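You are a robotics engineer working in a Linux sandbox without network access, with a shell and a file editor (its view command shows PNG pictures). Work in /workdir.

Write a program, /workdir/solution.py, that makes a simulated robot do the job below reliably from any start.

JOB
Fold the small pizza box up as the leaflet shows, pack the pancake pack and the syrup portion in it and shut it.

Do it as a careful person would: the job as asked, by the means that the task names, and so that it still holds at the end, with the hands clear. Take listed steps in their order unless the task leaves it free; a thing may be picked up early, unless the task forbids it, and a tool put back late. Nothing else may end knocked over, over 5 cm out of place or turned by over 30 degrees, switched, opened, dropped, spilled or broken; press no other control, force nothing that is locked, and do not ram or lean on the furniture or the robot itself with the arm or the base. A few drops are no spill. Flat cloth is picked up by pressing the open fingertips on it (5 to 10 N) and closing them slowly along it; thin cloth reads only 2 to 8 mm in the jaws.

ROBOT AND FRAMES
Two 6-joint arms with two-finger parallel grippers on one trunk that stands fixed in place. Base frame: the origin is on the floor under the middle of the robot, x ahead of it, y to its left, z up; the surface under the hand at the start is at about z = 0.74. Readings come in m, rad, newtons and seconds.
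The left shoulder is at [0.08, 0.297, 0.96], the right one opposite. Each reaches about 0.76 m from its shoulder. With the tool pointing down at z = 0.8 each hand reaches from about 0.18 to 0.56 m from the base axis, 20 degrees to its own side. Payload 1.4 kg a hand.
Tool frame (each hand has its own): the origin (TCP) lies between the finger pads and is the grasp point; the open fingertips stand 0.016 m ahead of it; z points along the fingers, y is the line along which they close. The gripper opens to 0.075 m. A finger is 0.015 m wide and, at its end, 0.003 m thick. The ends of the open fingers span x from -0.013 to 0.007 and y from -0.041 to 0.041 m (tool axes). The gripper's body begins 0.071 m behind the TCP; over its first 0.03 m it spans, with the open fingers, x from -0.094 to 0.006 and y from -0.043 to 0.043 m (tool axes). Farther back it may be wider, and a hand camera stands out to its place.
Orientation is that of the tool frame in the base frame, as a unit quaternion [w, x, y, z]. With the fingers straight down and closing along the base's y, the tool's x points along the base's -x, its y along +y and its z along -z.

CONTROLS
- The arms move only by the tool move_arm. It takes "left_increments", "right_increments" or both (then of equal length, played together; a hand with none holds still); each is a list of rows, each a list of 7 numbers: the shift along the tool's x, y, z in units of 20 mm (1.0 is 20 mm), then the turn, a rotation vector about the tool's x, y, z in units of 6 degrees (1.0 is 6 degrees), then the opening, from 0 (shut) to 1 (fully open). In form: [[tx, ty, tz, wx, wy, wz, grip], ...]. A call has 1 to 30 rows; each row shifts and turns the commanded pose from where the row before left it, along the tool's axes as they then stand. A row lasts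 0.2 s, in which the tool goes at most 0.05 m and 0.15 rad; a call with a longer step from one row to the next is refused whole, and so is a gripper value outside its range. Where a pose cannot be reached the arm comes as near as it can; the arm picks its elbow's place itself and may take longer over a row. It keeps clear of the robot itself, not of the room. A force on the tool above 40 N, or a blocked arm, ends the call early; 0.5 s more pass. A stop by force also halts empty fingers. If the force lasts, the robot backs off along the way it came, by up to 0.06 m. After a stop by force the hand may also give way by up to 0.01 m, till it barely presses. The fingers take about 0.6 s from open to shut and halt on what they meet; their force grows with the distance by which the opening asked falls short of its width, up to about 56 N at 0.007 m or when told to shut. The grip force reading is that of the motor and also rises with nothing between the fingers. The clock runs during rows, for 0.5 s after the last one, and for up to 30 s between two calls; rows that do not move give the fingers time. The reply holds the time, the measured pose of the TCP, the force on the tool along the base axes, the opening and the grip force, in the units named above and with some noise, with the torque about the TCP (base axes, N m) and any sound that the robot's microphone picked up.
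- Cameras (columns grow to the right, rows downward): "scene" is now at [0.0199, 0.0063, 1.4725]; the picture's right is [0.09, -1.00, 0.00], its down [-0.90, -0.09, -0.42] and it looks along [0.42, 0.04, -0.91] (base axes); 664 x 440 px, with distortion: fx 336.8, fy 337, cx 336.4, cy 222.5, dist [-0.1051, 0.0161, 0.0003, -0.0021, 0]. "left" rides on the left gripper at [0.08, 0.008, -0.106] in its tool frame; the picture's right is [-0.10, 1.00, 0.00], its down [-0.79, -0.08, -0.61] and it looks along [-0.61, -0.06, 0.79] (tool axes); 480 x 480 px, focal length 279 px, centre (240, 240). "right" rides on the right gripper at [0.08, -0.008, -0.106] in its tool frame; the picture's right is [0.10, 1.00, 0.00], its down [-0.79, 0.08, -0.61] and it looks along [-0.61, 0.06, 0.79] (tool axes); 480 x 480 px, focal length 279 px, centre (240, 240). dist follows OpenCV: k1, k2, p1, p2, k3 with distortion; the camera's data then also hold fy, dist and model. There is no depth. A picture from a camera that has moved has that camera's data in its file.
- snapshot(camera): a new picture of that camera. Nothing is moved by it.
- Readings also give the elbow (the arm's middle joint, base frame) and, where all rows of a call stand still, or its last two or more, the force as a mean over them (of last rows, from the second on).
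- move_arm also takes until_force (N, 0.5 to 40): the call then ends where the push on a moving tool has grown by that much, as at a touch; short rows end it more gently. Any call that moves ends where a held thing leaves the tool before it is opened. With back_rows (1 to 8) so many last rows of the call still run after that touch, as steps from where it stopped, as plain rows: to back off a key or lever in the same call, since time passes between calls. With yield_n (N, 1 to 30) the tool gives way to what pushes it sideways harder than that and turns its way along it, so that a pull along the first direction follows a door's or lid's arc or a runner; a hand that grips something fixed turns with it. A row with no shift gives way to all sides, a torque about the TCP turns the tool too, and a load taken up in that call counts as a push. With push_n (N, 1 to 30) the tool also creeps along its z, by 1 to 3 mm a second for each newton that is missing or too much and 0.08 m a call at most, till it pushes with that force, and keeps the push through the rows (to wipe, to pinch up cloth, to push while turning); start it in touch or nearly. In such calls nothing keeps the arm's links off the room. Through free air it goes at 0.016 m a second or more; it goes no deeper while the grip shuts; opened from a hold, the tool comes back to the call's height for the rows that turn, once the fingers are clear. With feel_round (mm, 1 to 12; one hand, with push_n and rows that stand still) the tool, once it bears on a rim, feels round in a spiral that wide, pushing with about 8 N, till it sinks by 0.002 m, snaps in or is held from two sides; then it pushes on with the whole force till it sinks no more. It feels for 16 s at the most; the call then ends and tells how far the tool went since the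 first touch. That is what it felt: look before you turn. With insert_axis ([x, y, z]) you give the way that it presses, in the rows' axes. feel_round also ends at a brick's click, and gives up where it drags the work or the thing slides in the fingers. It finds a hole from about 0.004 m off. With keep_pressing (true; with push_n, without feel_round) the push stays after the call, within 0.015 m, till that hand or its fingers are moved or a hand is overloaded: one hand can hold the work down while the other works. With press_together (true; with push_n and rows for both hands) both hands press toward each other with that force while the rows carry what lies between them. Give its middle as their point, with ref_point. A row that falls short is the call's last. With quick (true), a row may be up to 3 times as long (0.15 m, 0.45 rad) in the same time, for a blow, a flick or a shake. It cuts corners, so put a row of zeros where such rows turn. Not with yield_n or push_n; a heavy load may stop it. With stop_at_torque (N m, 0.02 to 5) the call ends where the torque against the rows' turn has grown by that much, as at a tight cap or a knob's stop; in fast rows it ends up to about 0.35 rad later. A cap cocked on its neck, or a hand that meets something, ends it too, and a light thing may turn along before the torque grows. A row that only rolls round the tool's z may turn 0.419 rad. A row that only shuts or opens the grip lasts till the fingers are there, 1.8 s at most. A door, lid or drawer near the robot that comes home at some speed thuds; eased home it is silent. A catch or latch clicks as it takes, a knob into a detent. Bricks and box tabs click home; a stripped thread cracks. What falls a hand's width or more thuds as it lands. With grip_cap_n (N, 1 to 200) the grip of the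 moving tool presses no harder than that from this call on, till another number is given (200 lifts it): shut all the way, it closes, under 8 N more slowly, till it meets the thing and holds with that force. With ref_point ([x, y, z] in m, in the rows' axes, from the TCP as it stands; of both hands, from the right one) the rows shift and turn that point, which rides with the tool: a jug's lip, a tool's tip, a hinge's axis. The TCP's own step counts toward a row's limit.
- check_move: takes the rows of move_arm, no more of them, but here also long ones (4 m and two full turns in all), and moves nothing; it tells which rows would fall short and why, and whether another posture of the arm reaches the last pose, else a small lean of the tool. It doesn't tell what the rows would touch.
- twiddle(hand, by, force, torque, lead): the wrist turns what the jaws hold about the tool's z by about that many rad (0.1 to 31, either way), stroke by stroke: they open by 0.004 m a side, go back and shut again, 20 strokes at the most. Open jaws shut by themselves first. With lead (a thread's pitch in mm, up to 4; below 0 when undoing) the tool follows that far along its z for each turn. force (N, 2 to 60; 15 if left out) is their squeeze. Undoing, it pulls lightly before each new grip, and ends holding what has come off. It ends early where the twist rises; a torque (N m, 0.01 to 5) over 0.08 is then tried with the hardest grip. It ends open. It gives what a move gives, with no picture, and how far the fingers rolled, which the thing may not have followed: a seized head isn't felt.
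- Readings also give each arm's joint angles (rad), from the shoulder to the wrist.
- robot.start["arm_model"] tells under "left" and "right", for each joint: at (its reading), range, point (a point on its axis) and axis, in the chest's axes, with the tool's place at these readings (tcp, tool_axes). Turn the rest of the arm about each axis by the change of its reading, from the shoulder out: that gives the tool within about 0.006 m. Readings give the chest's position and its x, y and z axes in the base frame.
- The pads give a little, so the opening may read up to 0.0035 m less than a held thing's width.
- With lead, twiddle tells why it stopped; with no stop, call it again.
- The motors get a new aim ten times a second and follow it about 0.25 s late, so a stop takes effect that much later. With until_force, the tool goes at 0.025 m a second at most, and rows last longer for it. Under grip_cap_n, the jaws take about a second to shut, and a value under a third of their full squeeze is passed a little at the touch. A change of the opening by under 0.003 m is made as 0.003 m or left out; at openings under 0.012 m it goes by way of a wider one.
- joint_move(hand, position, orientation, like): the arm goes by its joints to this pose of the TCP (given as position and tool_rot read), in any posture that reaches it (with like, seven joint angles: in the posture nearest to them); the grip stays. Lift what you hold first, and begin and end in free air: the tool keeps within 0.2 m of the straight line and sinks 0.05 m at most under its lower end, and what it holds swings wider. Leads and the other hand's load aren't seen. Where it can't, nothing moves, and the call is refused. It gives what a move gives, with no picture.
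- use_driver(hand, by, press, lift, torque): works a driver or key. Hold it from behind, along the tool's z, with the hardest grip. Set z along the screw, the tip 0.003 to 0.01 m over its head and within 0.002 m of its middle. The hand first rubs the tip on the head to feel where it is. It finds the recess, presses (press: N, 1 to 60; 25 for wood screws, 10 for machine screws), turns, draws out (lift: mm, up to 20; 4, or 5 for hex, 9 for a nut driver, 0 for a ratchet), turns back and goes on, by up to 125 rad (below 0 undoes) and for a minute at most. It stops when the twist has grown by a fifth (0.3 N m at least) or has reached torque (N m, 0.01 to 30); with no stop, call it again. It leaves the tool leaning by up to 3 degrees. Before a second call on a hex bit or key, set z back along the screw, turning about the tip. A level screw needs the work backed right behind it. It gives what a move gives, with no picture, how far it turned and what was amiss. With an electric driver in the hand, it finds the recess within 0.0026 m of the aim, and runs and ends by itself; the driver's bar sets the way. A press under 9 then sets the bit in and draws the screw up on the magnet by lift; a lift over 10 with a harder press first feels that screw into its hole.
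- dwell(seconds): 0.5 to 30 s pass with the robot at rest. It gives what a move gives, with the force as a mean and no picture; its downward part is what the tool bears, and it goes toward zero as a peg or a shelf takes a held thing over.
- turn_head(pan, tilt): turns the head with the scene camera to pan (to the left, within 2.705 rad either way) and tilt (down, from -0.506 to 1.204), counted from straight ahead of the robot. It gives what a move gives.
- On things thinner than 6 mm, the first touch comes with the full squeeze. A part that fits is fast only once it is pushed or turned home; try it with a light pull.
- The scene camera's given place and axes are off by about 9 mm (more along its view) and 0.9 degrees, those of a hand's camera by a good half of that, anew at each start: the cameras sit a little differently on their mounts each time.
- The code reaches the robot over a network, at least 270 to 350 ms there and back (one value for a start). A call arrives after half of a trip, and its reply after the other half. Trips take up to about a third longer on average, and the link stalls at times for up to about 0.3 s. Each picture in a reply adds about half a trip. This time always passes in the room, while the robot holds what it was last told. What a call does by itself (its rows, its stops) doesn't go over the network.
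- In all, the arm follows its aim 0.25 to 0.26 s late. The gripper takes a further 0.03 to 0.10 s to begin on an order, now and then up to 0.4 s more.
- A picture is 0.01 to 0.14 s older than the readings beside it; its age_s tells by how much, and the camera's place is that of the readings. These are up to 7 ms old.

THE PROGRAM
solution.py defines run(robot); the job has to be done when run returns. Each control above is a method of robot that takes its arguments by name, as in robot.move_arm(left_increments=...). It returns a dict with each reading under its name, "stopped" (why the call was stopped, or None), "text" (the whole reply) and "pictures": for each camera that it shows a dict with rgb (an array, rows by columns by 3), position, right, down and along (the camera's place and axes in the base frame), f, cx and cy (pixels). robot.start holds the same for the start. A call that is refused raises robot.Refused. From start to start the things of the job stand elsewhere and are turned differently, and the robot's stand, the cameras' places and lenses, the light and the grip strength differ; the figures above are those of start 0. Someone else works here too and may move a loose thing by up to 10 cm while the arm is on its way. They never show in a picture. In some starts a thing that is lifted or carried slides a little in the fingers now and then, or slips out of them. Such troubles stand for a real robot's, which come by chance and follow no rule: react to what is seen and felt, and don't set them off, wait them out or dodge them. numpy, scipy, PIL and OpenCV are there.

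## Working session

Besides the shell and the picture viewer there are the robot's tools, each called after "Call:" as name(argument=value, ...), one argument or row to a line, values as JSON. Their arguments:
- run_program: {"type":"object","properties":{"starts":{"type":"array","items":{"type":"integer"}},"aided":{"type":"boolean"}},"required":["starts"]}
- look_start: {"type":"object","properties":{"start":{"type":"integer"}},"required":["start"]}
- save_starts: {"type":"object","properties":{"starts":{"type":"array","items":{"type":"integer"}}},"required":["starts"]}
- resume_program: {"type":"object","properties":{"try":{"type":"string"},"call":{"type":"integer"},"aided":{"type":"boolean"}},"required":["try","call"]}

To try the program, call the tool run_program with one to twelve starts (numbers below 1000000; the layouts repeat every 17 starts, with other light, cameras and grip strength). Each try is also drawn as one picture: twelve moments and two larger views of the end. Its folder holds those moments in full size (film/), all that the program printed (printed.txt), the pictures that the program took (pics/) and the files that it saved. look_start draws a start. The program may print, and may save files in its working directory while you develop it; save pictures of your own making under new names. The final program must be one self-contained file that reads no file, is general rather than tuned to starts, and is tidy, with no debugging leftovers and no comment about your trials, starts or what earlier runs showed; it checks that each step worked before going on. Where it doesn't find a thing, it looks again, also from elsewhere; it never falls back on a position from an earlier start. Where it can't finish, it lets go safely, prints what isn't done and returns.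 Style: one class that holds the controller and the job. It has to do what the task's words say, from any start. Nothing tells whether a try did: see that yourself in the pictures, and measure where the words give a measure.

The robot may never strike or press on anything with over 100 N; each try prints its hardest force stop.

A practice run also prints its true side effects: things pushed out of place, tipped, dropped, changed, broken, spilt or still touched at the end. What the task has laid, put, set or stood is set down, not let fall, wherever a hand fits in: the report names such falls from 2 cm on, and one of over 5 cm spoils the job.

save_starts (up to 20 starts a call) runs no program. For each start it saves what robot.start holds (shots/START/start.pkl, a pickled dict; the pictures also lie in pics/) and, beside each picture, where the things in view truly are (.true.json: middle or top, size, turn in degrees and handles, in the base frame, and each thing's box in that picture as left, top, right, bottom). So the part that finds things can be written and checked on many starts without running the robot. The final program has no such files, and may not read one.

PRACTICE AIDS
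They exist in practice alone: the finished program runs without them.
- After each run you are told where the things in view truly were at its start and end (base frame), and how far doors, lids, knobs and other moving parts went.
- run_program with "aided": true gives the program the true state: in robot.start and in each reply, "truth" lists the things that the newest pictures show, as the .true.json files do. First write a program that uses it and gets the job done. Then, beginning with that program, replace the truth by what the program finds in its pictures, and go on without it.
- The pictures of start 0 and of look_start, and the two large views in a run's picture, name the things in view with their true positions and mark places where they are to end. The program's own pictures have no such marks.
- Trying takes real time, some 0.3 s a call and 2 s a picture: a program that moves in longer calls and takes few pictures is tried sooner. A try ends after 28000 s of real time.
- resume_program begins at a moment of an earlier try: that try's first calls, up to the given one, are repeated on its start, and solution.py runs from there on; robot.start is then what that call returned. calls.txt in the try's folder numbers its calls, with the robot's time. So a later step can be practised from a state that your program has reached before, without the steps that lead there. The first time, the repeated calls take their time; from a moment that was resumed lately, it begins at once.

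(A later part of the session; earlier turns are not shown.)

```bash
cd /workdir/d2; cat c_vision.py; cat y_dev.py; cat zoff.py; cat b.sh o.sh q.sh
```

```text
# ---- Pictures. A view is a picture's lens and colour maps with the camera's true place p and axes R.
def project(view, points):
    """Pixels of points in the room; far outside the picture for those that the camera can't see."""
    x, y, z = np.moveaxis((points - view["p"]) @ view["R"], -1, 0)
    x, y = x / np.maximum(z, 15), y / np.maximum(z, 15)
    k1, k2, p1, p2, k3 = view.get("dist", [0] * 5)
    r = np.minimum(x * x + y * y, 2.5)
    d = 1 + r * (k1 + r * (k2 + r * k3))
    u = view["f"] * (x * d + 2 * p1 * x * y + p2 * (r + 2 * x * x)) + view["cx"] - 0.5
    v = view.get("fy", view["f"]) * (y * d + p1 * (r + 2 * y * y) + 2 * p2 * x * y) + view["cy"] - 0.5
    return np.where((z > 15)[..., None], np.stack([u, v], -1), -1e4)


def pick(image, pixels, outside=np.nan):
    flat = np.float32(pixels).reshape(-1, pixels.shape[-2], 2)
    values = [cv2.remap(np.float32(image), part, None, cv2.INTER_LINEAR, borderValue=outside) for part in np.array_split(flat, 1 + len(flat) // 30000)]
    return np.concatenate(values).reshape(pixels.shape[:-1])


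def paint(view, solids):
    """The pixels covered by convex solids, each given by points on it."""
    mask = np.zeros(view["rgb"].shape[:2], np.uint8)
    for points in solids:
        pixels = project(view, points)
        pixels = pixels[np.abs(pixels).max(1) < 5e3]
        if len(pixels) > 2:
            cv2.fillConvexPoly(mask, cv2.convexHull(np.int32(8 * pixels + 0.5)), 1, shift=3)
    return mask


def develop(view, hidden):
    """Adds the maps: log brightness, warmth of colour, and brown (1) against grey (-1) with 0 for unknown."""
    rgb = cv2.GaussianBlur(np.float32(view["rgb"]), (0, 0), 0.7)
    light, tint = np.log(rgb.mean(2) + 4), (rgb[..., 0] - rgb[..., 2]) / (rgb.sum(2) + 30)
    grey = (tint < 0.1) & (light > np.percentile(light, 40)) & (hidden == 0)
    cast, level = (np.median(tint[grey]), np.median(light[grey])) if grey.any() else (0, light.mean())
    brown = np.clip((tint - cast - 0.095) / 0.04, -1, 1)
    dark = cv2.morphologyEx(np.uint8((light < level - 0.75) & (brown < 0)), cv2.MORPH_OPEN, np.ones((4, 4)))
    unknown = cv2.dilate(dark, np.ones((5, 5))) | hidden
    view.update(light=light, tint=np.where(unknown, np.nan, tint), brown=np.where(unknown, 0, brown), hidden=hidden)
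    return view


BALL = unit(np.array(list(itertools.product((-1, 0, 1), repeat=3)), float))
CUBE = np.array(list(itertools.product((-1, 1), repeat=3)), float)


def edging(outline, gap=6):
    """Points along an outline, in the middle of the card's thickness, and the outward direction at each."""
    corners, points = np.c_[outline, np.full(len(outline), 1.5)], []
    for a, b in zip(corners, np.roll(corners, -1, 0)):
        n = int(np.linalg.norm(b - a) / gap)
        points += [(a + (b - a) * (i + 0.5) / n, unit(np.cross(b - a, Z))) for i in range(n)]
    return np.array(points).swapaxes(0, 1)


def lineage(name):
    return [name] + lineage(PANELS[name][0]) if PANELS[name][0] else []


CREASES = list(PANELS)[1:]
EDGES = {name: edging(panel[3]) for name, panel in PANELS.items()}
SLABS = {name: np.array([p + z * Z for p in np.r_[EDGES[name][0][::4], np.c_[panel[3], np.full(len(panel[3]), 1.5)]] for z in (-1.5, 1.5)])
         for name, panel in PANELS.items()}
HANGS_ON = np.array([[crease in lineage(name) for crease in CREASES] for name in PANELS for _ in EDGES[name][0]])


def slabs(box, angle):
    return [t + SLABS[name] @ Q.T for name, (t, Q) in placements(angle, box).items()]


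def contour(view, placed):
    """The panels' edges as the camera sees them: points, their pixels, and outward directions in the picture."""
    middle, out, normal = (np.concatenate(part) for part in zip(*[
        (t + EDGES[name][0] @ Q.T, EDGES[name][1] @ Q.T, np.tile(Q[:, 2], (len(EDGES[name][0]), 1))) for name, (t, Q) in placed.items()]))
    sight = view["p"] - middle
    points = middle - 1.5 * normal * np.sign((sight * out).sum(1) * (sight * normal).sum(1))[:, None]
    pixels = project(view, points)
    across = unit(project(view, points + np.cross(normal, out)) - pixels)[:, ::-1] * (1, -1)
    return points, pixels, across * np.sign(((project(view, points + out) - pixels) * across).sum(1))[:, None]


def outline_gaps(view, box, angle, span):
    """For the points on the card's outline, how many pixels farther out the brown ends in the picture."""
    points, pixels, across = contour(view, placements(angle, box))
    covered = pick(paint(view, slabs(box, angle)), pixels[:, None] + across[:, None] * vec(2.5, 4.5)[:, None], 1).max(1)
    offsets = np.arange(-span - 2, span + 2.01, 0.5)
    profile = pick(view["tint"], pixels[:, None] + across[:, None] * offsets[:, None])
    fall, offsets = np.nan_to_num(profile[:, :-4] - profile[:, 4:]), offsets[2:-2]
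    peak = (fall * (1 - 0.3 * np.abs(offsets) / span)).argmax(1)
    height = fall[np.arange(len(fall)), peak]
    weight = np.maximum(fall - height[:, None] / 2, 0) * (np.abs(offsets - offsets[peak, None]) < 2.1)
    visible = (covered < 0.3) & np.isfinite(profile[:, len(offsets) // 2 - 2:][:, :9]).all(1)
    return points, across, weight @ offsets / (weight.sum(1) + 1e-9), visible, visible & (height > 0.03)


def align(views, box, angle, spread, spans):
    """Fits the box's place, its crease angles and the cameras' poses to the outlines in the views.

    `spread` holds how far each may be off: under "box" and under a camera's name (mm, degrees), under a crease's
    name in degrees. Returns the box, the angles, the share of the outline that fits, and the fit's information.
    """
    sigma = [np.r_[[spread.get("box", (0, 0))[0]] * 2, np.radians([spread.get("box", (0, 0))[1]] + [spread.get(c, 0) for c in CREASES])]]
    sigma += [np.r_[[spread[v["name"]][0]] * 3, [np.radians(spread[v["name"]][1])] * 3, 0.4] for v in views]
    sigma, angle = np.concatenate(sigma) + 1e-6, dict(angle)
    moved, n = np.zeros(len(sigma)), 3 + len(CREASES)
    for span in spans:
        placed, rows, gaps, seen = placements(angle, box), [], [], 0
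        for i, view in enumerate(views):
            points, across, gap, visible, found = outline_gaps(view, box, angle, span)
            points, across, local = points[found], across[found], (points[found] - view["p"]) @ view["R"]
            pull = view["f"] / local[:, 2:] * np.c_[across, -(across * local[:, :2]).sum(1) / local[:, 2]] @ view["R"].T
            J = np.zeros((len(points), len(sigma)))
            J[:, :3] = np.c_[pull[:, :2], np.cross(points - box[0], pull)[:, 2]]
            for j, crease in enumerate(CREASES):
                (t, Q), (_, point, out, _) = placed[crease], PANELS[crease]
                J[:, 3 + j] = np.cross(points - t - Q @ vec(*point, 1.5), pull) @ np.cross(Q @ out, Q[:, 2]) * HANGS_ON[found, j]
            J[:, n + 7 * i:n + 7 * i + 7] = np.c_[-pull, -np.cross(points - view["p"], pull), np.ones(len(points))]
            rows.append(J)
            gaps.append(gap[found] - moved[n + 7 * i + 6])
            seen += visible.sum()
        J, gap, change, scale = np.concatenate(rows), np.concatenate(gaps), 0 * moved, max(0.6, span / 5)
        for wide in (3, 1.5, 1, 1):
            weight = 0.25 / (scale ** 2 + ((gap - J @ change) / wide) ** 2)
            information = J.T @ (J * weight[:, None])
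            change = np.linalg.solve(information + np.diag(sigma ** -2), J.T @ (weight * gap) - moved / sigma ** 2)
        moved += change
        box = box[0] + vec(*change[:2], 0), expm(change[2] * Z) @ box[1]
        angle.update({c: angle[c] + np.degrees(d) for c, d in zip(CREASES, change[3:])})
        for view, d in zip(views, change[n:].reshape(-1, 7)):
            view.update(p=view["p"] + d[:3], R=expm(d[3:6]) @ view["R"])
    return box, angle, (np.abs(gap - J @ change) < 1.5).sum() / max(seen, 40), information


PITCH = 4.0
PLAN = np.stack(np.meshgrid(np.arange(-100, 1000, PITCH), np.arange(-760, 760, PITCH), indexing="ij"), -1)


def plan_view(view, image, height=0):
    """A map as it lies on the level plane at this height over the table; rows run along x, columns along y."""
    return pick(image, project(view, np.dstack([PLAN, np.full(PLAN.shape[:2], TABLE + height)])), 0)


def match(plan, stamp, turns, near=None):
    """The best (score, place, turn) of a shape in a plan view; `stamp` gives its convex parts' corners for a turn."""
    best = None
    allowed = True if near is None else np.linalg.norm(PLAN - near[0][:2], axis=-1) < near[1]
    for spin in turns:
        parts = [part[:, :2] / PITCH for part in stamp(spin)]
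        half = int(max(np.abs(part).max() for part in parts)) + 6
        shape = np.zeros((2 * half + 1,) * 2, np.uint8)
        for part in parts:
            cv2.fillConvexPoly(shape, cv2.convexHull(np.int32(8 * (part[:, ::-1] + half))), 1, shift=3)
        rim = cv2.dilate(shape, np.ones((7, 7))) - shape
        score = np.where(allowed, cv2.filter2D(plan, -1, np.float32(shape / shape.sum() - 0.5 * rim / rim.sum()), borderType=cv2.BORDER_CONSTANT), -9)
        at = np.unravel_index(score.argmax(), score.shape)
        if best is None or score[at] > best[0]:
            best = score[at], vec(*PLAN[at], TABLE), spin
    return best


def find_edge(view):
    """A point of the table's near edge and the direction from there across the table."""
    reach, heading = (a.ravel() for a in np.meshgrid(np.arange(130, 420, 4.0), np.arange(-30, 30.1, 1)))
    axes = turn(Z, heading)
    light = np.where(view["hidden"], np.nan, view["light"])
    line = lambda ahead: pick(light, project(view, (reach[:, None] * X + TABLE * Z + ahead * axes[..., 0])[:, None]
                                             + np.linspace(-360, 360, 40)[:, None] * axes[:, None, :, 1]))
    best = np.nan_to_num(np.clip(line(7) - line(-7), -0.5, 0.5)).sum(1).argmax()
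    return vec(reach[best], 0, TABLE), axes[best, :, 0]


def find_leaflet(view):
    """The middle, the axes and the half sizes of the leaflet, a light sheet with brown drawings that leans back."""
    half, rise = 205, unit(vec(0.25, 0, 1))
    light = np.where(view["hidden"] | (view["brown"] > 0.5), np.nan, view["light"])
    rim = [(y * Y, rise, -X) for y in np.linspace(-half, half, 16)[1:-1]]
    rim += [(side * half * Y + s * rise, -side * Y, side * Y) for side in (1, -1) for s in np.linspace(10, 150, 7)]
    inner, outer = np.array([(p + 7 * a, p + 7 * b) for p, a, b in rim]).swapaxes(0, 1)
    face = np.array([y * Y + s * rise for y in np.linspace(-170, 170, 6) for s in (45, 125, 200)])
    drawings = cv2.blur(np.float32(view["brown"] > 0), (25, 25))
    best = vec(660, 50, 0)
    for reach, gap in ((vec(240, 300, 36), vec(8, 15, 3)), (vec(10, 20, 4), vec(2, 4, 1))):
        poses = best + np.array(list(itertools.product(*[np.arange(-r, r + 0.1, g) for r, g in zip(reach, gap)])))
        axes = turn(Z, poses[:, 2])
        at = lambda image, points: pick(image, project(view, (poses * (1, 1, 0) + TABLE * Z)[:, None] + points @ axes.swapaxes(1, 2)))
        score = np.nan_to_num(np.clip(at(light, inner) - at(light, outer), -0.2, 0.2)).mean(1) / 0.2
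        score += np.nan_to_num(np.minimum(at(drawings, face), 0.1)).mean(1) * 5
        best = poses[score.argmax()]
    axes = turn(Z, best[2]) @ turn(Y, 14)
    return vec(*best[:2], TABLE) + axes @ vec(15, 0, 137), axes, vec(15, 212, 140)

import pickle
np.set_printoptions(precision=0,suppress=True,linewidth=200)
SHORT={'right side':'RS','left side':'LS','right front ear':'RF','left front ear':'LF','right back ear':'RB','left back ear':'LB','front wall':'FW','wall top':'WT','inner wall':'IW','back wall':'BW','lid':'LID','right lid wing':'RW','left lid wing':'LW','lid flap':'FL'}
def out(*a): open('out.txt','a').write(' '.join(map(str,a)).replace('. ',' ').replace('.]',']').replace('np.float64','').replace('np.int64','')+'\n')
def I(v): return '['+' '.join(str(int(round(x))) for x in v)+']'
CAL15={'left':([1.7,0.4,0.6,0.7,-2.2,-0.7],[1.5,-.3,3.3],[.1,-.1,-.7]),'right':([1.9,-1.1,1.6,-6.1,-0.7,3.0],[-8.9,-6.6,.1],[0,-.1,-1.8])}
class Dev(PizzaBoxJob):
    def __init__(s,robot):
        s.logs=[]; s.T={k:0 for k in SHORT.values()}; s.things={}; s.ncall=0
        class Rb:
            start=robot.start; Refused=robot.Refused
            def __getattr__(_,k):
                def f(**a):
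                    r=getattr(robot,k)(**a); s.ncall+=1; s.absorb(r); return r
                return f
        s.absorb(robot.start)
        PizzaBoxJob.__init__(s,Rb())
    def cal15(s):
        for h,(o,t,w) in CAL15.items():
            Q=expm(np.radians(w)); b0=vec(300,0,740); s.slip[h]=np.radians(o); s.stand[h]=(b0-Q@b0+t,Q); s.adopt(h)
    def absorb(s,r):
        for t in r.get('truth') or []:
            n=t['name'].replace('small pizza box ',''); s.things[n]=t
            if n in SHORT: s.T[SHORT[n]]=t['now']
    def truebox(s):
        t=s.things['small pizza box']; return vec(t['centre'][0]*1000,t['centre'][1]*1000,TABLE),turn(Z,t['yaw'])
    def see(s,snap=True):
        if snap: s.snap('scene')
        s.box=s.truebox(); s.angle=dict(s.T)
    def snap(s,*cams):
        for c in cams:
            r=s.robot.snapshot(camera=c); s.logs.append(dict(cam=c,pic=r['pictures'][c],r={k:v for k,v in s.reply.items() if k!='pictures'},T=dict(s.T),things=dict(s.things)))
    def state(s):
        t=s.things.get('small pizza box')
        if not t: return ''
        return 'box%s y%.0f%s '%(I(s.truebox()[0][:2]),t['yaw'],' t%s z%s'%(t['tilt'],t['centre'][2]) if t['tilt'] else '')+' '.join('%s%.0f'%(k,v) for k,v in s.T.items() if abs(v)>1.9)
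    def note(s,*a): out('  #',*a)
    def audit(s,rows):
        m=s.margin(rows,True); bad={('%s %s'%(k[0][0],k[1]) if k!='arms' else k):int(v) for k,v in m.items() if v<10}
        if bad: out('  tight',bad)
    def show(s,rows,tag,halted):
        r=s.reply; s.logs.append(dict(tag=tag,n=s.ncall,cmd=dict(s.command),aim=dict(s.aim),r={k:v for k,v in r.items() if k!='pictures'}))
        if tag in('','travel') and not halted: return
        o='%s[%d]'%(tag,s.ncall); c,B=s.box
        for h in rows:
            p,R=s.pose(h); o+=' %s%s e%s F%s'%(h[0],I((p-c)@B),I((p-s.aim[h][0])@B),I(-vec(*r[h+'_ft_force'])@B))
            if s.width(h)>.5: o+=' w%.0f/%.0f'%(s.width(h),r[h+'_finger_force'])
            e=np.degrees(logm(R@s.aim[h][1].T))@B
            if abs(e).max()>2.5: o+=' r'+I(e)
        ex=[(k[:25],str(r[k])[:70]) for k in r if k not in s.robot.start and not any(w in k for w in('allow','mean','so far'))]
        out(o,'|',s.state(),ex or '')
        if halted and s.strict: raise Unfinished('halted')
    strict=True
    def back(s,run,n):
        import glob
        s.cal15(); s.see()
        l=[l for l in pickle.load(open(glob.glob('/workdir/runs/%s*/log.pkl'%run)[0],'rb')) if 'tag' in l]
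        l=[x for x in l if x['tag']==n] if isinstance(n,str) else [x for x in l if x['n']<=n][::-1]
        s.command,s.aim=l[0]['cmd'],l[0]['aim']
    def save(s): pickle.dump(s.logs,open('log.pkl','wb'))
def run(robot):
    j=Dev(robot)
    try: experiment(j)
    except Unfinished as e: out('UNFINISHED',e)
    finally: j.save()
# offline job object
import glob,pickle
src=''.join(open(f).read() for f in sorted(glob.glob('/workdir/d2/[a-y]_*.py')))
exec(compile(src,'src','exec'),globals())
def out(*a): pass
def offline(n=15):
    class Rb: start=pickle.load(open(f'/workdir/shots/{n}/start.pkl','rb')); Refused=Exception
    j=Dev(Rb()); side={'left':1,'right':-1}
    for h in HANDS: j.aim[h]=(vec(270,420*side[h],960),down(30*side[h],5),np.zeros(6),75)
    return j
def parts(j,paths):
    rows={}
    for hand,path in paths.items():
        first=sample(j.aim[hand],[dict(path[0],rows=1)],j.box); rows[hand]=first+sample(first[0],path[1:],j.box)
    m=j.margin(rows,True); k=min(m,key=m.get); return int(m[k]),k
#!/bin/bash
cd /workdir; cat d2/[a-y]_*.py d2/$1.py > solution.py; python3 -c "import ast;ast.parse(open('solution.py').read())"
#!/bin/bash
d=$(ls -d /workdir/runs/* | tail -1); [ -n "$1" ] && d=$(ls -d /workdir/runs/${1}* | tail -1); echo $d; cut -c1-${2:-220} $d/out.txt
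#!/bin/bash
/workdir/d2/o.sh $1 $2 | grep -v "tight {'arms'" | sed -E 's/ (WT9.|WT8[5-9]|IW9.|IW8[5-9]|FW9.|FW89|RF90|LF90|RF89|LF89|RS89|LS89|RS90|LS90)//g'
```

```bash
cd /workdir/d2; cat f_fold.py g_lid.py
```

```text
    # ---- Shifting the flat blank

    def upright(self, hand, p, swing=0):
        """Tool axes, in the box's frame, that reach the point p of that frame in comfort."""
        origin, axes = self.box
        v = origin + axes @ p - FOOT[hand]
        return axes.T @ down(np.degrees(np.arctan2(v[1], v[0])) + swing, np.clip((np.hypot(*v[:2]) - 300) * 0.1 + 10, 0, 32))

    def carried(self, start, centre, yaw):
        """Waypoints that slide the box, held rigidly by the hand at `start`, to a new place on the table."""
        origin, axes = self.box
        spin = wrap(yaw - np.degrees(np.arctan2(axes[1, 0], axes[0, 0])))
        shift = (vec(*centre, TABLE) - origin) @ axes
        n = 2 + int(max(abs(spin) / 3, np.linalg.norm(shift) / 12))
        return [step(shift * u + turn(Z, spin * u) @ start["p"], turn(Z, spin * u) @ start["R"], F=-2 * Z, rows=1)
                for u in np.linspace(0, 1, n)[1:]]

    def pin(self, hand, p, R, press=15):
        """Shut fingertips come down on the card and hold it on the table."""
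        return [step(p + 70 * Z, R, width=0), step(p + 12 * Z, speed=25), step(p, speed=5), step(F=-6 * Z), step(F=-press * Z)]

    def unpin(self, hand):
        self.move(**{hand: [step(F=-6 * Z), step(rows=2), step(by=15 * Z, speed=8), step(by=70 * Z)]})

    front, back = "left", "right"

    # ---- Folding a panel about a crease that lies on the table

    def prise(self, crease, out, length, R0, start, end, inset=14):
        """One finger pins the card inside the crease, the other nips the panel's edge and the hand rolls it up."""
        axis, inner = np.cross(out, Z), -np.sign(R0[:, 1] @ out) * Y / 2
        pin, force = crease - inset * out + 3 * Z, -3 * out - 20 * Z
        above = max(0, length * np.sin(np.radians(start)) - 3)

        def nip(angle):
            edge = inset * out + length * hinge(out, angle)[0] - 3 * Z
            span = np.linalg.norm(edge)
            return np.degrees(np.arctan2(edge[2], edge @ out) - np.arcsin(above / span)), np.sqrt(span ** 2 - above ** 2)

        flat, wide = turn(axis, -3.5) @ R0, min(OPEN, inset + length + 9)
        plant = [step(pin + 40 * Z, flat, width=wide, at=inner * wide), step(pin + 10 * Z, at=inner * wide, speed=15),
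                 step(pin, at=inner * wide, speed=5), step(F=-6 * Z, at=inner * wide * 0.7), step(F=-20 * Z, at=inner * wide * 0.8)]
        shut = [step(pin, F=force, M=-100 * axis, at=inner * nip(start)[1], width=0, rows=6)]
        roll = []
        for angle in np.arange(end, start + 2, -5)[::-1]:
            tilt, span = nip(angle)
            ease = np.clip(angle / 35, 0, 1)
            roll.append(step(pin, turn(axis, tilt) @ R0, F=force + ease * (2 * out + 5 * Z), M=axis * min(150, 10 * (angle - start)), at=inner * span, rows=2))
        leave = [step(pin, F=-12 * Z, at=inner * wide, width=wide, rows=3), step(pin, flat, F=-5 * Z, at=inner * wide),
                 step(), step(by=14 * Z, speed=10)]
        return plant, shut, roll, leave

    def clamp(self, crease, out, length, R0, start, tilt):
        """The outer finger goes down beside the raised edge; the jaws shut and rise till they hold the panel's faces."""
        axis, outer = np.cross(out, Z), np.sign(R0[:, 1] @ out) * Y / 2
        along = -hinge(out, 90 - tilt)[0]
        edge = lambda angle: crease + 1.5 * Z + length * hinge(out, angle)[0] - 1.5 * hinge(out, angle)[1]
        depth = min(22, (edge(start)[2] - 2) / -along[2])
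        span = lambda angle: (3 + depth * np.cos(np.radians(angle + tilt))) / np.sin(np.radians(angle + tilt))
        tip, clear = edge(start) + depth * along, (12 - depth * along @ out) * out
        wide = min(OPEN, span(start) + 14 + clear @ out)
        path = [step(tip + clear + 45 * Z, turn(axis, -tilt) @ R0, width=wide, at=outer * wide),
                step(tip + clear + 8 * Z, at=outer * wide, speed=15), step(tip + clear, at=outer * wide, speed=5),
                step(tip, at=outer * wide, speed=8), step(tip, at=outer * span(start), width=span(start), rows=4)]
        for angle in np.linspace(start, 90 - tilt, 12)[1:]:
            path.append(step(edge(angle) + depth * along, at=outer * span(angle), width=span(angle) * (span(angle) > 12),
                             F=-3 * Z, M=axis * min(150, 7 * (angle - start)), rows=1))
        return path + [step(F=-3 * Z, M=axis * 150, width=0, rows=4)], length - depth

    def swing(self, crease, out, radius, R0, start, end, moment=150):
        """Turns a panel that is held by its faces about its crease."""
        axis = np.cross(out, Z)
        return [step(crease + 1.5 * Z + radius * hinge(out, a)[0], turn(axis, a - 90) @ R0, F=-3 * Z, M=axis * moment, rows=1)
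                for a in np.linspace(start, end, int(abs(end - start) / 6) + 2)[1:]]

    def squeeze(self, crease, out, length, R0, start, end, tilt=28):
        """One finger pins the card well inside the crease while the other closes over the standing panel and lays it down."""
        axis, inner = np.cross(out, Z), -np.sign(R0[:, 1] @ out) * Y / 2
        overhang = length * np.cos(np.radians(start)) + 1.5
        inset, press = min(length + 3, OPEN - overhang), 18
        pin, radius = crease - inset * out + 3 * Z, inset * np.sin(np.radians(tilt)) + 2

        def held(width, lean, p=pin, **more):
            return step(p, turn(axis, lean) @ R0, width=width, at=inner * width, **more)

        wide = pin + max(0, inset + overhang + 12 - OPEN) * out
        plant = [held(OPEN, -2, wide + (length + 15) * Z), held(OPEN, -2, wide + 10 * Z, speed=15), held(OPEN, -2, pin + 8 * Z, speed=6),
                 held(OPEN, -2, speed=5), held(OPEN, -2, F=-6 * Z), held(OPEN, -2, F=-press * Z)]
        jaws = []
        for angle in np.linspace(start, 90 + tilt, 7)[1:]:
            lean = np.interp(angle, (start, 90 + tilt), (0, tilt))
            jaws.append((min(OPEN, (inset * out + length * hinge(out, angle)[0]) @ hinge(out, lean)[0] + 1.5), lean))
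        for angle in np.linspace(90 + tilt, end, 8)[1:]:
            along, normal = hinge(out, angle)
            tip = inset * out + radius * along - 1.5 * normal - 1.5 * Z
            jaws.append((np.linalg.norm(tip), np.degrees(np.arctan2(tip[2], tip @ out))))
        close = [held(*j, F=-press * Z, rows=1) for j in jaws] + [held(*jaws[-1], F=-press * Z, M=-150 * axis, rows=8)]
        leave = [held(*j, F=-press * Z, rows=1) for j in jaws[-2::-2]]
        return plant, close, leave + [held(OPEN, 0, F=-5 * Z), step(), step(by=14 * Z, speed=10), step(by=length * Z)]

    # ---- The ears

    def twist(self, foot, up, along, inward, radius, depth, flip, lean, start, end, moment):
        """Takes a flap from the end of its crease and twists it. The flap points `along` at 0 and `inward` at 90."""
        axis = np.cross(along, inward)
        fingers = -up * np.cos(np.radians(lean)) - along * np.sin(np.radians(lean))
        R0 = np.c_[np.cross(flip * inward, fingers), flip * inward, fingers]
        held = lambda a, **more: step(foot + turn(axis, a) @ along * radius, turn(axis, a) @ R0, **more)
        first = held(start)
        take = [step(first["p"] - first["R"][:, 2] * (depth + 15), first["R"], width=36), dict(first, speed=15), step(width=0, rows=4)]
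        fold = [held(a, M=axis * min(moment, moment * (a - start) / 30), rows=1) for a in np.linspace(start, end, int((end - start) / 6) + 2)[1:]]
        rest = max(start, 0.6 * end)
        leave = [held(a, rows=1) for a in np.linspace(end, rest, int((end - rest) / 6) + 2)[1:]]
        return take, fold + [step(M=axis * moment, rows=3)], leave + [step(width=26, rows=3), step(by=-leave[-1]["R"][:, 2] * (depth + 15), speed=20)]

    def fold_ear(self, side, end):
        name = ("R" if side > 0 else "L") + ("B" if end > 0 else "F")
        hand = self.back if end > 0 else self.front
        for attempt in range(4):
            self.see(False)
            if self.angle[name] > 62:
                return
            up, inward = hinge(side * X, min(84, self.angle[name[0] + "S"] + 3))
            foot = vec(81.5 * side, 83.2 * end, 1.5) + 24 * up
            parts = lambda top, lean, flip: self.twist(foot, up, end * Y, inward, 38, 25, flip, lean, self.angle[name], top, 60)
            option = self.choose(lambda *o: {hand: sum(parts(*o), [])}, (140, 128, 105, 85, 65), (0, 15, -15), (1, -1), enough=12)
            take, fold, leave = parts(*option)
            self.perform({hand: take + fold}, height=80, tag="twist")
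            self.move(tag="leave", **{hand: leave})

    def holding(self, hand, p, away=0, swing=0, press=15):
        """A hold on the card at p, the hand leaning by `away` toward its own end of the box."""
        return self.pin(hand, p, turn(X, away if hand == self.front else -away) @ self.upright(hand, p, swing), press)

    def hold(self, hand, p):
        make = lambda swing: {hand: self.holding(hand, p, 0, swing)}
        self.perform(make(*self.choose(make, (0, -30, 30))), tag="hold")

    # ---- The front wall

    def chain(self, wall, bend, reach, off=0):
        """The point `reach` along the inner wall and `off` its outer face, for the front wall's angle and the bend at its top."""
        along, inward = hinge(-Y, wall + bend)
        return vec(0, -86.5, 1.5) + 51 * hinge(-Y, wall)[0] + 6.9 * hinge(-Y, wall + max(bend / 4, bend - 35))[0] + reach * along - off * inward

    def raise_front(self, R0, reach, bend0, bend1=45):
        path = []
        for u in np.linspace(0, 1, 15)[1:]:
            wall, bend = 92 * u, bend0 + (bend1 - bend0) * u
            path.append(step(self.chain(wall, bend, reach), turn(-X, wall + bend - 90) @ R0, M=-X * 100, F=hinge(-Y, wall)[1], rows=1))
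        return path + [step(M=-X * 100, F=2 * Y, rows=3)]

    def gripping(self, side, y, lean, angle, upto=None):
        """Takes a side wall from above and, if asked, sets it to an angle."""
        out, R0 = side * X, down(-90 * np.sign(lean), abs(lean))
        at = lambda a, radius=31, **more: step(vec(81.5 * side, y, 1.5) + radius * hinge(out, a)[0], turn(np.cross(out, Z), a - 90) @ R0, **more)
        path = [at(angle, 85, width=36), at(angle, speed=15), step(width=0, rows=5)]
        return path + ([at(upto, F=-3 * Z, rows=3), step(F=-9 * Z, rows=2)] if upto else [])

    def roll_front(self, side, heading, wall0, bend0, end=88, near=16):
        """One finger rolls the inner wall over the ears. The other first holds a side upright, then backs the front wall."""
        x = side * 39.0
        inner = np.sign(down(heading)[:, 1] @ X) * -side * Y / 2

        def touch(wall, bend, radius, off, width, tilt, lean, swing=0, push=0, press=0, drag=0, **more):
            R = turn(Z, -side * swing) @ turn(X, lean) @ turn(Y, side * tilt) @ down(heading)
            along, inward = hinge(-Y, wall + bend)
            corner = 7 * R[:, 0] * np.clip(5 * R[:, 0] @ inward, -1, 1)
            clear = off + 1.5 + max(0, 6 * (R @ inner) @ inward)
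            return step(x * X + self.chain(wall, bend, radius, clear) - corner, R, at=inner * width, width=width,
                        F=push * inward + drag * along - press * side * X, **more)

        def braced(bend, radius, lean, **more):
            drop = touch(89, bend, radius, 0, OPEN, 20, lean)["p"][2] - 38
            return touch(89, bend, radius, 0, np.hypot(drop, 45), np.degrees(np.arctan2(drop, 45)), lean, press=2.5, **more)

        first = touch(wall0, bend0, near, 18, OPEN, 28, 20)
        push = [dict(first, p=first["p"] + vec(0, -15, 45)), dict(first, speed=15)]
        push += [touch(wall0 + (89 - wall0) * u, bend0 + 8 * u, near, 0, OPEN, 28, 20, push=4 * u, drag=u, rows=1) for u in np.linspace(0, 1, 8)]
        brace = [braced(bend0 + 12, near, 20, push=6, drag=2, rows=7)]
        over = [braced(bend, near, np.interp(bend, (40, 130), (20, 0)), push=12, drag=4, rows=2) for bend in np.linspace(45, 140, 7)]
        over += [braced(140, 28, 0, push=5, drag=4, rows=5)]
        rounding = [touch(89, 140, 28, 0, 68, 3, 0, push=4, rows=3), touch(89, 140, 28, 0, 68, 0, 0, end, push=4, rows=14)]
        R = rounding[-1]["R"]
        pinch = [touch(89, 140, 28, 0, 32, 0, 0, end, push=3, rows=4), step(vec(x, -80, 22), R, width=16, F=-2 * Z, rows=6),
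                 step(vec(x, -83, 19), R, width=0, F=-4 * Z, rows=4), step(F=-4 * Z, rows=3)]
        return push, brace, over, rounding, pinch

    # ---- The back wall and the lid

    def tray_grip(self, x=0, pitch=15, tip=0, lift=0, **more):
        """The front wall between the jaws, the tray tipped forward about its front edge."""
        tilt = turn(X, tip)
        return step(vec(x, -88, lift) + tilt @ vec(0, 5, 30), tilt @ down(180 * (self.front == "left"), pitch), **more)

    def tuck(self, pitch):
        """The open fingers push both back ears in and then hold the tray's floor down."""
        return [step(vec(0, 130, 85), down(90, pitch), width=52), step(vec(0, 130, 18), speed=15), step(vec(0, 75, 14), F=-2 * Y, speed=10),
                step(vec(0, 73, 3), F=-1 * Y, speed=5), step(F=-14 * Z)]

    def lift_lid(self, R0, reach, start, end, pull=0):
        """The flap in the jaws, between two (back wall, lid, flap) angles."""
        return [step(self.on_lid(wall, lid, 163.1)[0] + reach * hinge(Y, wall + lid + flap)[0], turn(X, wall + lid + flap - 90) @ R0,
                     F=hinge(Y, wall)[1] + pull * hinge(Y, wall + lid)[0], rows=1) for wall, lid, flap in np.linspace(start, end, 2 + int(np.abs(np.subtract(end, start)).max() / 6))[1:]]

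    def on_lid(self, wall, lid, s):
        """The point s along the lid, the way along it, and its inner face's normal."""
        up, inward = hinge(Y, wall + lid)
        return vec(0, 86.5, 1.5) + 51.1 * hinge(Y, wall)[0] + s * up, up, inward

    def wing(self, side, flip, lean, end):
        p, up, inward = self.on_lid(self.angle["BW"], self.angle["LID"], 118)
        return self.twist(p + 77.2 * side * X, up, side * X, inward, 26, 30, flip, lean, self.angle["RW" if side > 0 else "LW"], end, 130)

    def flap(self, pitch, end, low=22):
        """Takes the flap by its tip and folds it, lowering the lid as the hand tilts."""
        wall0, lid, start = self.angle["BW"], self.angle["LID"], self.angle["FL"]
        R0 = down(180 * (self.front == "left"), pitch)

        def held(wall, angle, back=0, **more):
            crease, slope = self.on_lid(wall, lid, 163.1)[0], wall + lid + angle
            return step(crease + (22 + back) * hinge(Y, slope)[0], turn(X, slope - 90) @ R0, **more)

        take = [held(wall0, start, 45, width=44), held(wall0, start, speed=15), step(width=0, rows=4)]
        fold = [held(wall, angle, M=X * min(130, 5 * (angle - start)), rows=1) for wall, angle in np.linspace((wall0, start), (low - lid, end), 16)[1:]]
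        leave = [held(wall, angle, rows=1) for wall, angle in np.linspace((low - lid, end), (wall0 - 5, 0.6 * end), 7)[1:]]
        return take, fold + [step(M=130 * X, rows=3)], leave + [step(width=30, rows=3), held(wall0 - 5, 0.6 * end, 45, speed=20)]

    def shove(self, pitch, wall, lid, s, tilt=None, **more):
        """One finger bears on the back of the lid at s; without a tilt, the other one bears on the back wall."""
        p, _, inward = self.on_lid(wall, lid, s)
        p, width = p - 3 * inward, 0
        if tilt is None:
            along, inward = hinge(Y, wall)
            _, dy, dz = vec(0, 86.5, 1.5) + 38 * along - 2 * inward - p
            width, tilt = np.hypot(dy, dz), np.degrees(np.arctan2(dy, -dz))
        R = turn(X, tilt - 90) @ down(180 * (self.front == "left"), pitch)
        return step(p, R, width=width, at=(1 if self.front == "left" else -1) * Y * width / 2, **more)

    @property
    def near(self):
        """The side of the box, +1 or -1, that faces the robot."""
        return 1 if self.front == "left" else -1

    def cradle(self, side, wall, lid, s, lean, roll, flip, rolled=1, gap=0, **more):
        """One finger bears on the back of the lid at s while the other one pushes a wing in."""
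        p, up, inward = self.on_lid(wall, lid, s)
        width, tilt = 33 / np.sin(np.radians(roll)), turn(up, -side * roll * rolled)
        p = p - 4 * inward + side * X * (74 - width * np.cos(np.radians(roll)))
        across = tilt @ X * side
        fingers = tilt @ inward * np.cos(np.radians(lean)) - up * np.sin(np.radians(lean))
        width = min(OPEN, width + gap)
        return step(p, np.c_[np.cross(flip * across, fingers), flip * across, fingers], width=width, at=-flip * Y * width / 2, **more)

    def lip(self, lid, pitch, gap=0, roll=27, **more):
        """One finger bears on the top of the lid while the other one pushes the flap in."""
        p, up, inward = self.on_lid(90, lid, 163.1)
        width = 60 + min(gap, 15)
        R = turn(X, roll + lid - 90) @ down(90 + 90 * self.near, pitch)
        return step(p - 3 * inward + (gap - width + 5) * up, R, width=width, at=-self.near * Y * width / 2, **more)

    def backstop(self, pitch, gap=0, **more):
        """The open fingertips stand behind the back wall."""
        return step(vec(0, 93 + gap, 28), down(-90, pitch), width=OPEN, **more)

    # ---- The contents

    def fetch(self, hand, thing, place, across, grip, cap):
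        """Takes a thing by its width and sets it down in the box, the jaws closing along `across`."""
        centre, yaw, size = thing
        origin, axes = self.box
        height = max(6, size[2] / 2 - 5)
        p = (vec(*centre[:2], TABLE + height) - origin) @ axes
        headings = [yaw - np.degrees(np.arctan2(axes[1, 0], axes[0, 0])) + a for a in ((0, 180) if size[0] > size[1] else range(0, 360, 30))]

        def take(heading, pitch):
            return [step(p + 70 * Z, down(heading, pitch), width=OPEN), step(p + 25 * Z, speed=20), step(p, speed=8), step(width=0, rows=10)]

        def put(heading, pitch):
            goal = vec(*place, 3 + height)
            return [step(goal + 85 * Z, down(heading, pitch), width=0), step(goal + 15 * Z, speed=15), step(goal, F=-1 * Z, speed=5)]

        first, pitch, last = self.choose(lambda a, pitch, b: {hand: take(a, pitch) + put(b, pitch)}, headings, (0, 10, -10, 20, -20), across)
        self.perform({hand: take(first, pitch)}, cap=cap, tag="take")
        self.move(cap=cap, tag="lift", **{hand: [step(p + 25 * Z, speed=10), step(p + 100 * Z, speed=25)]})
        self.play({hand: self.route(hand, self.aim[hand], sample(self.aim[hand], [dict(put(last, pitch)[0], rows=1)], self.box)[0])}, cap, "over")
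        self.move(cap=cap, tag="put", **{hand: put(last, pitch)[1:]})
        self.move(tag="free", **{hand: [step(width=grip + 10, rows=3), step(by=25 * Z, speed=10), step(by=70 * Z)]})
```

```bash
cd /workdir/d2/old; for f in e1 e8 e9 e10 e11 e13 e14; do echo "--- $f"; cat $f.py; done
```

```text
--- e1
def experiment(j):
    j.cal15(); j.see()
    j.carry((400,70),148); j.park('left'); j.see(); out(j.state())
    for sg,name in ((1,'RS'),(-1,'LS')):
        h='right'; u=X*sg
        def whole(y,lean):
            o=vec(sg*81.5,y,0); R0=down(-90,lean)
            return {h:sum(j.prise(h,o,u,51,R0,10,56),[])+j.clamp(o,u,51,R0,22,20)[0]+j.swing(o,u,31,R0,70,152)}
        y,lean=j.choose(whole,(0,40,-40),(20,28,12)); o=vec(sg*81.5,y,0); R0=down(-90,lean)
        for k in range(4):
            a=max(0,j.angle[name])
            if a>19: break
            plant,roll,leave=j.prise(h,o,u,51,R0,a,min(62,2*a+36))
            j.perform({h:plant},height=40 if k else 100); j.move(cap=14,tag='roll',**{h:roll}); j.move(tag='free',**{h:leave}); j.see(False)
        path,r=j.clamp(o,u,51,R0,j.angle[name],20)
        j.perform({h:path},height=40,tag='clamp')
        top=150 if sg>0 else 130
        j.move(tag='turn',**{h:j.swing(o,u,r,R0,70,top)})
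        if sg<0:
            for k in range(3): j.reply=j.robot.dwell(seconds=10); j.show({h:0},'dwell',0)
        j.move(tag='back',**{h:j.swing(o,u,r,R0,top,100,0)})
        j.move(tag='open',**{h:[step(width=50,rows=3),step(by=60*Z)]})
        for k in range(2): j.reply=j.robot.dwell(seconds=15); j.show({h:0},'dwell',0)
        j.see()
--- e8
def experiment(j):
    j.cal15(); j.unsure={'left','right'}; j.see(); h='right'
    j.unpin('right'); j.perform({'left':j.holding('left',vec(0,-170,3),15,0,12)},tag='hold'); j.see()
    for side in (1,1,-1,-1):
        j.see(False); name='RB' if side>0 else 'LB'; hand='right'
        if j.angle[name]>66: continue
        up, inward = hinge(side * X, min(84, j.angle[name[0] + "S"] + 3))
        foot = vec(81.5 * side, 83.2, 1.5) + 24 * up
        parts = lambda top, lean, flip: j.twist(foot, up, Y, inward, 38, 25, flip, lean, j.angle[name], top, 60)
        take, fold, leave = parts(*j.choose(lambda *o: {hand: sum(parts(*o), [])}, (135, 125, 105, 85, 65), (0, 15, -15), (1, -1), enough=12))
        j.perform({hand: take + fold}, height=80, tag="twist"); j.move(tag="leave", **{hand: leave})
    j.unpin('left'); j.park('right'); j.see(); out(j.state())
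    h='left'; o=vec(0,-141,0); u=-Y; R0=down(180,15)
    for k in range(4):
        a=max(0,j.angle['IW']+j.angle['WT'])
        if a>17: break
        plant,roll,leave=j.prise(h,o,u,52,R0,a,min(62,2*a+40))
        j.perform({h:plant},height=40 if k else 100); j.move(cap=14,tag='roll',**{h:roll}); j.move(tag='free',**{h:leave}); j.see(False)
    path,r=j.clamp(o,u,52,R0,a,30)
    up=j.raise_front(R0,r-3.4,60,25)
    j.perform({'right':j.holding('right',vec(0,72,3),25,0,18)},tag='hold'); j.see(False)
    j.perform({h:path},height=40,tag='clamp')
    j.move(tag='up',**{h:up[:7]}); j.move(tag='up',**{h:up[7:]}); j.snap('scene')
    j.move(tag='back',**{h:[step(j.chain(60,30,r-3.4),R0,rows=6),step(width=50,rows=3),step(by=45*Z)]}); j.see(False)
    j.unpin('right'); j.see(); out(j.state())
--- e9
def experiment(j):
    j.cal15(); j.unsure={'left','right'}; j.see()
    j.perform({'right':j.gripping(-1,50,25,j.angle['LS'],90)},tag='hold'); j.see(False)
    push,brace,over,rounding,pinch=j.roll_front(1,-90,j.angle['FW'],j.angle['IW']+j.angle['WT'],88)
    j.perform({'left':push},tag='push')
    j.move(tag='brace',left=brace)
    for s in over: j.move(tag='over',left=[s])
    j.snap('right')
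    for s in rounding: j.move(tag='round',left=[s])
    for s in pinch: j.move(tag='pinch',cap=25,left=[s])
    j.snap('right')
    j.move(tag='open',right=[step(rows=2),step(width=30,rows=3),step(by=60*Z)])
    j.move(tag='off',left=[step(width=40,rows=4)])
    j.move(tag='off',left=[step(by=70*Z)])
    j.snap('left','right'); j.see(); out(j.state())
--- e10
def experiment(j):
    j.cal15(); j.unsure={'left','right'}; j.see(); j.snap('left')
    j.perform({'left':j.pin('left',vec(0,-81,56),down(-90,0),10)},tag='top')
    for f in (16,22,28,34): j.move(tag='top',left=[step(F=-f*Z,rows=3),step(F=-f*Z,rows=2)])
    j.unpin('left'); j.see(); out(j.state())
    j.travel(left=step(vec(20,-10,60),down(-90,-10),width=75)); j.snap('left')
    j.travel(left=step(vec(20,-60,70),down(-150,10),width=75)); j.snap('left')
--- e11
def carry(j,c,yaw):
    j.move(tag='carry',cap=20,left=j.carried(j.tray_grip(),c,yaw)); j.see(False)
def grip(j):
    j.perform({'left':[j.tray_grip(lift=50,width=40),j.tray_grip(speed=15),step(width=0,rows=6)]},cap=20,tag='grip'); j.see(False)
def experiment(j):
    j.back('050','carry')
    j.move(left=[step(width=40,rows=3),step(by=60*Z)]); j.park('left')
    h='right'; o=vec(0,300.7,0); R0=down(180,20)
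    for k in range(5):
        a=max(0,j.angle['FL'])
        if a>19: break
        plant,shut,roll,leave=j.prise(o,Y,42.3,R0,a,min(62,2*a+40))
        j.perform({h:plant},height=40 if k else 100)
        for n in range(4):
            w=j.width(h); j.move(cap=14,tag='nip',**{h:shut})
            if w-j.width(h)<1: break
        j.move(cap=14,tag='roll',**{h:roll}); j.move(tag='free',**{h:leave}); j.see(False)
    j.perform({'right':j.holding('right',vec(0,260,3),15)},tag='hold'); j.see(False)
    j.perform({'left':j.tuck(15)},tag='tuck'); j.unpin('right'); j.see()
    path,r=j.clamp(o,Y,42.3,R0,a,32)
    j.perform({h:path},height=40,tag='clamp')
    j.move(tag='lift',right=j.lift_lid(R0,r,(0,0,58),(30,0,30)))
    j.move(tag='lift',right=j.lift_lid(R0,r,(30,0,30),(62,0,0))); j.see()
    j.move(left=[step(rows=3),step(vec(0,78,60),speed=10),step(vec(0,50,110))])
    grip(j)
    j.move(tag='raise',right=j.lift_lid(R0,r,(62,0,0),(92,0,-10))+j.lift_lid(R0,r,(92,0,-10),(92,15,-10))); j.see()
    j.move(tag='leave',right=j.lift_lid(R0,r,(92,15,-10),(50,5,5))+[step(width=40,rows=3),step(by=45*hinge(Y,60)[0])]); j.see(False)
    j.park('right',height=260)
    carry(j,(410,80),145)
    for side in (1,-1):
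        take,fold,leave=j.wing(side,*j.choose(lambda *o:{'right':sum(j.wing(side,*o),[])},(1,-1),(20,12),(138,120)))
        j.perform({'right':take},height=230,tag='take'); j.move(tag='fold',right=fold); j.move(tag='leave',right=leave); j.see()
    j.park('right',height=260)
    carry(j,(420,90),188)
    take,fold,leave=j.flap(*j.choose(lambda *o:{'right':sum(j.flap(*o),[])},(15,25,35),(125,115)))
    j.perform({'right':take},height=230,tag='take'); j.move(tag='fold',right=fold); j.move(tag='leave',right=leave); j.see()
    j.park('right',height=260); j.see(); out(j.state())
--- e13
def carry(j,c,yaw):
    j.move(tag='carry',cap=20,left=j.carried(j.tray_grip(),c,yaw)); j.see(False)
def grip(j):
    j.perform({'left':[j.tray_grip(lift=50,width=40),j.tray_grip(speed=15),step(width=0,rows=6)]},cap=20,tag='grip'); j.see(False)
def experiment(j):
    j.back('055','hold'); h='right'; o=vec(0,300.7,0); R0=down(180,20); a=21
    j.perform({'left':j.tuck(22)},tag='tuck'); j.unpin('right'); j.see()
    path,r=j.clamp(o,Y,42.3,R0,a,32)
    j.perform({h:path},height=40,tag='clamp')
    j.move(tag='lift',right=j.lift_lid(R0,r,(0,0,58),(30,10,15))+j.lift_lid(R0,r,(30,10,15),(50,10,-5)))
    j.move(tag='lift',right=j.lift_lid(R0,r,(50,10,-5),(62,10,-10)))
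    j.move(tag='lift',right=j.lift_lid(R0,r,(62,10,-10),(70,10,-12))); j.see()
    j.move(tag='lower',right=j.lift_lid(R0,r,(70,10,-12),(34,4,12)))
    j.move(tag='off',left=[step(rows=3),step(vec(0,80,25),speed=8),step(vec(0,76,70),speed=10),step(vec(0,40,110))]); j.see(False)
    grip(j)
    j.move(tag='raise',right=j.lift_lid(R0,r,(34,4,12),(60,10,-5)))
    j.move(tag='raise',right=j.lift_lid(R0,r,(60,10,-5),(92,14,-12))); j.see()
    j.move(tag='leave',right=j.lift_lid(R0,r,(92,14,-12),(48,5,5))+[step(width=40,rows=3),step(by=45*hinge(Y,60)[0])]); j.see(False)
    j.park('right',height=260)
    carry(j,(410,80),145)
    for side in (1,-1):
        take,fold,leave=j.wing(side,*j.choose(lambda *o:{'right':sum(j.wing(side,*o),[])},(1,-1),(20,12),(138,120)))
        j.perform({'right':take},height=230,tag='take'); j.move(tag='fold',right=fold); j.move(tag='leave',right=leave); j.see()
    j.park('right',height=260)
    carry(j,(420,90),188)
    take,fold,leave=j.flap(*j.choose(lambda *o:{'right':sum(j.flap(*o),[])},(15,25,35),(125,115)))
    j.perform({'right':take},height=230,tag='take'); j.move(tag='fold',right=fold); j.move(tag='leave',right=leave); j.see()
    j.park('right',height=260); j.see(); out(j.state())
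--- e14
def carry(j,c,yaw):
    j.move(tag='carry',cap=20,left=j.carried(j.tray_grip(),c,yaw)); j.see(False)
def push(j,P,stops):
    first=j.shove(P,j.angle['BW'],j.angle['LID'],145,18)
    j.perform({'right':[dict(first,p=first['p']+vec(0,30,-22)),dict(first,speed=10)]},tag='touch')
    for a in stops:
        j.move(tag='shove',right=[j.shove(P,*a,speed=15,F=1.5*hinge(Y,a[0]+a[1])[1])]); j.see()
def experiment(j):
    j.back('064',10); P=20
    push(j,P,((55,14,130,30),(75,18,105,42),(88,24,85,50),(90,32,75,55)))
    j.move(tag='ease',right=[j.shove(P,*a,speed=20) for a in ((75,18,105,42),(50,14,130,30),(28,8,145,18))]); j.park('right'); j.see(); out(j.state())
    carry(j,(415,110),152); j.see()
    for side in (1,-1):
        take,fold,leave=j.wing(side,*j.choose(lambda *o:{'right':sum(j.wing(side,*o),[])},(1,-1),(20,10,0),(138,120),enough=22))
        j.perform({'right':take}); j.move(tag='fold',right=fold); j.move(right=leave); j.see()
    j.park('right')
    carry(j,(420,60),190); j.see()
    take,fold,leave=j.flap(*j.choose(lambda *o:{'right':sum(j.flap(*o),[])},(35,45),(115,105),(j.angle['BW']+j.angle['LID'],)))
    j.perform({'right':take}); j.move(tag='fold',right=fold); j.move(tag='leave',right=leave); j.see()
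    j.park('right'); j.see(); out(j.state())
    push(j,P,((55,18,130,30),(75,20,105,42),(85,24,75,42)))
    j.move(left=[step(width=40,rows=3),step(by=40*Z),step(by=vec(0,-60,20))])
    j.perform({'left':j.pin('left',vec(0,-84,56),turn(X,35)@down(180,10),12)[1:]},tag='hold'); j.see(False)
    for lid in (25,32,38,44,52,60):
        j.move(tag='V%d'%lid,right=[j.shove(P,90,lid,50,speed=8,F=2.5*hinge(Y,90+lid)[1]-1*Y),step(F=2.5*hinge(Y,90+lid)[1]-1*Y,rows=1)]); j.see()
```

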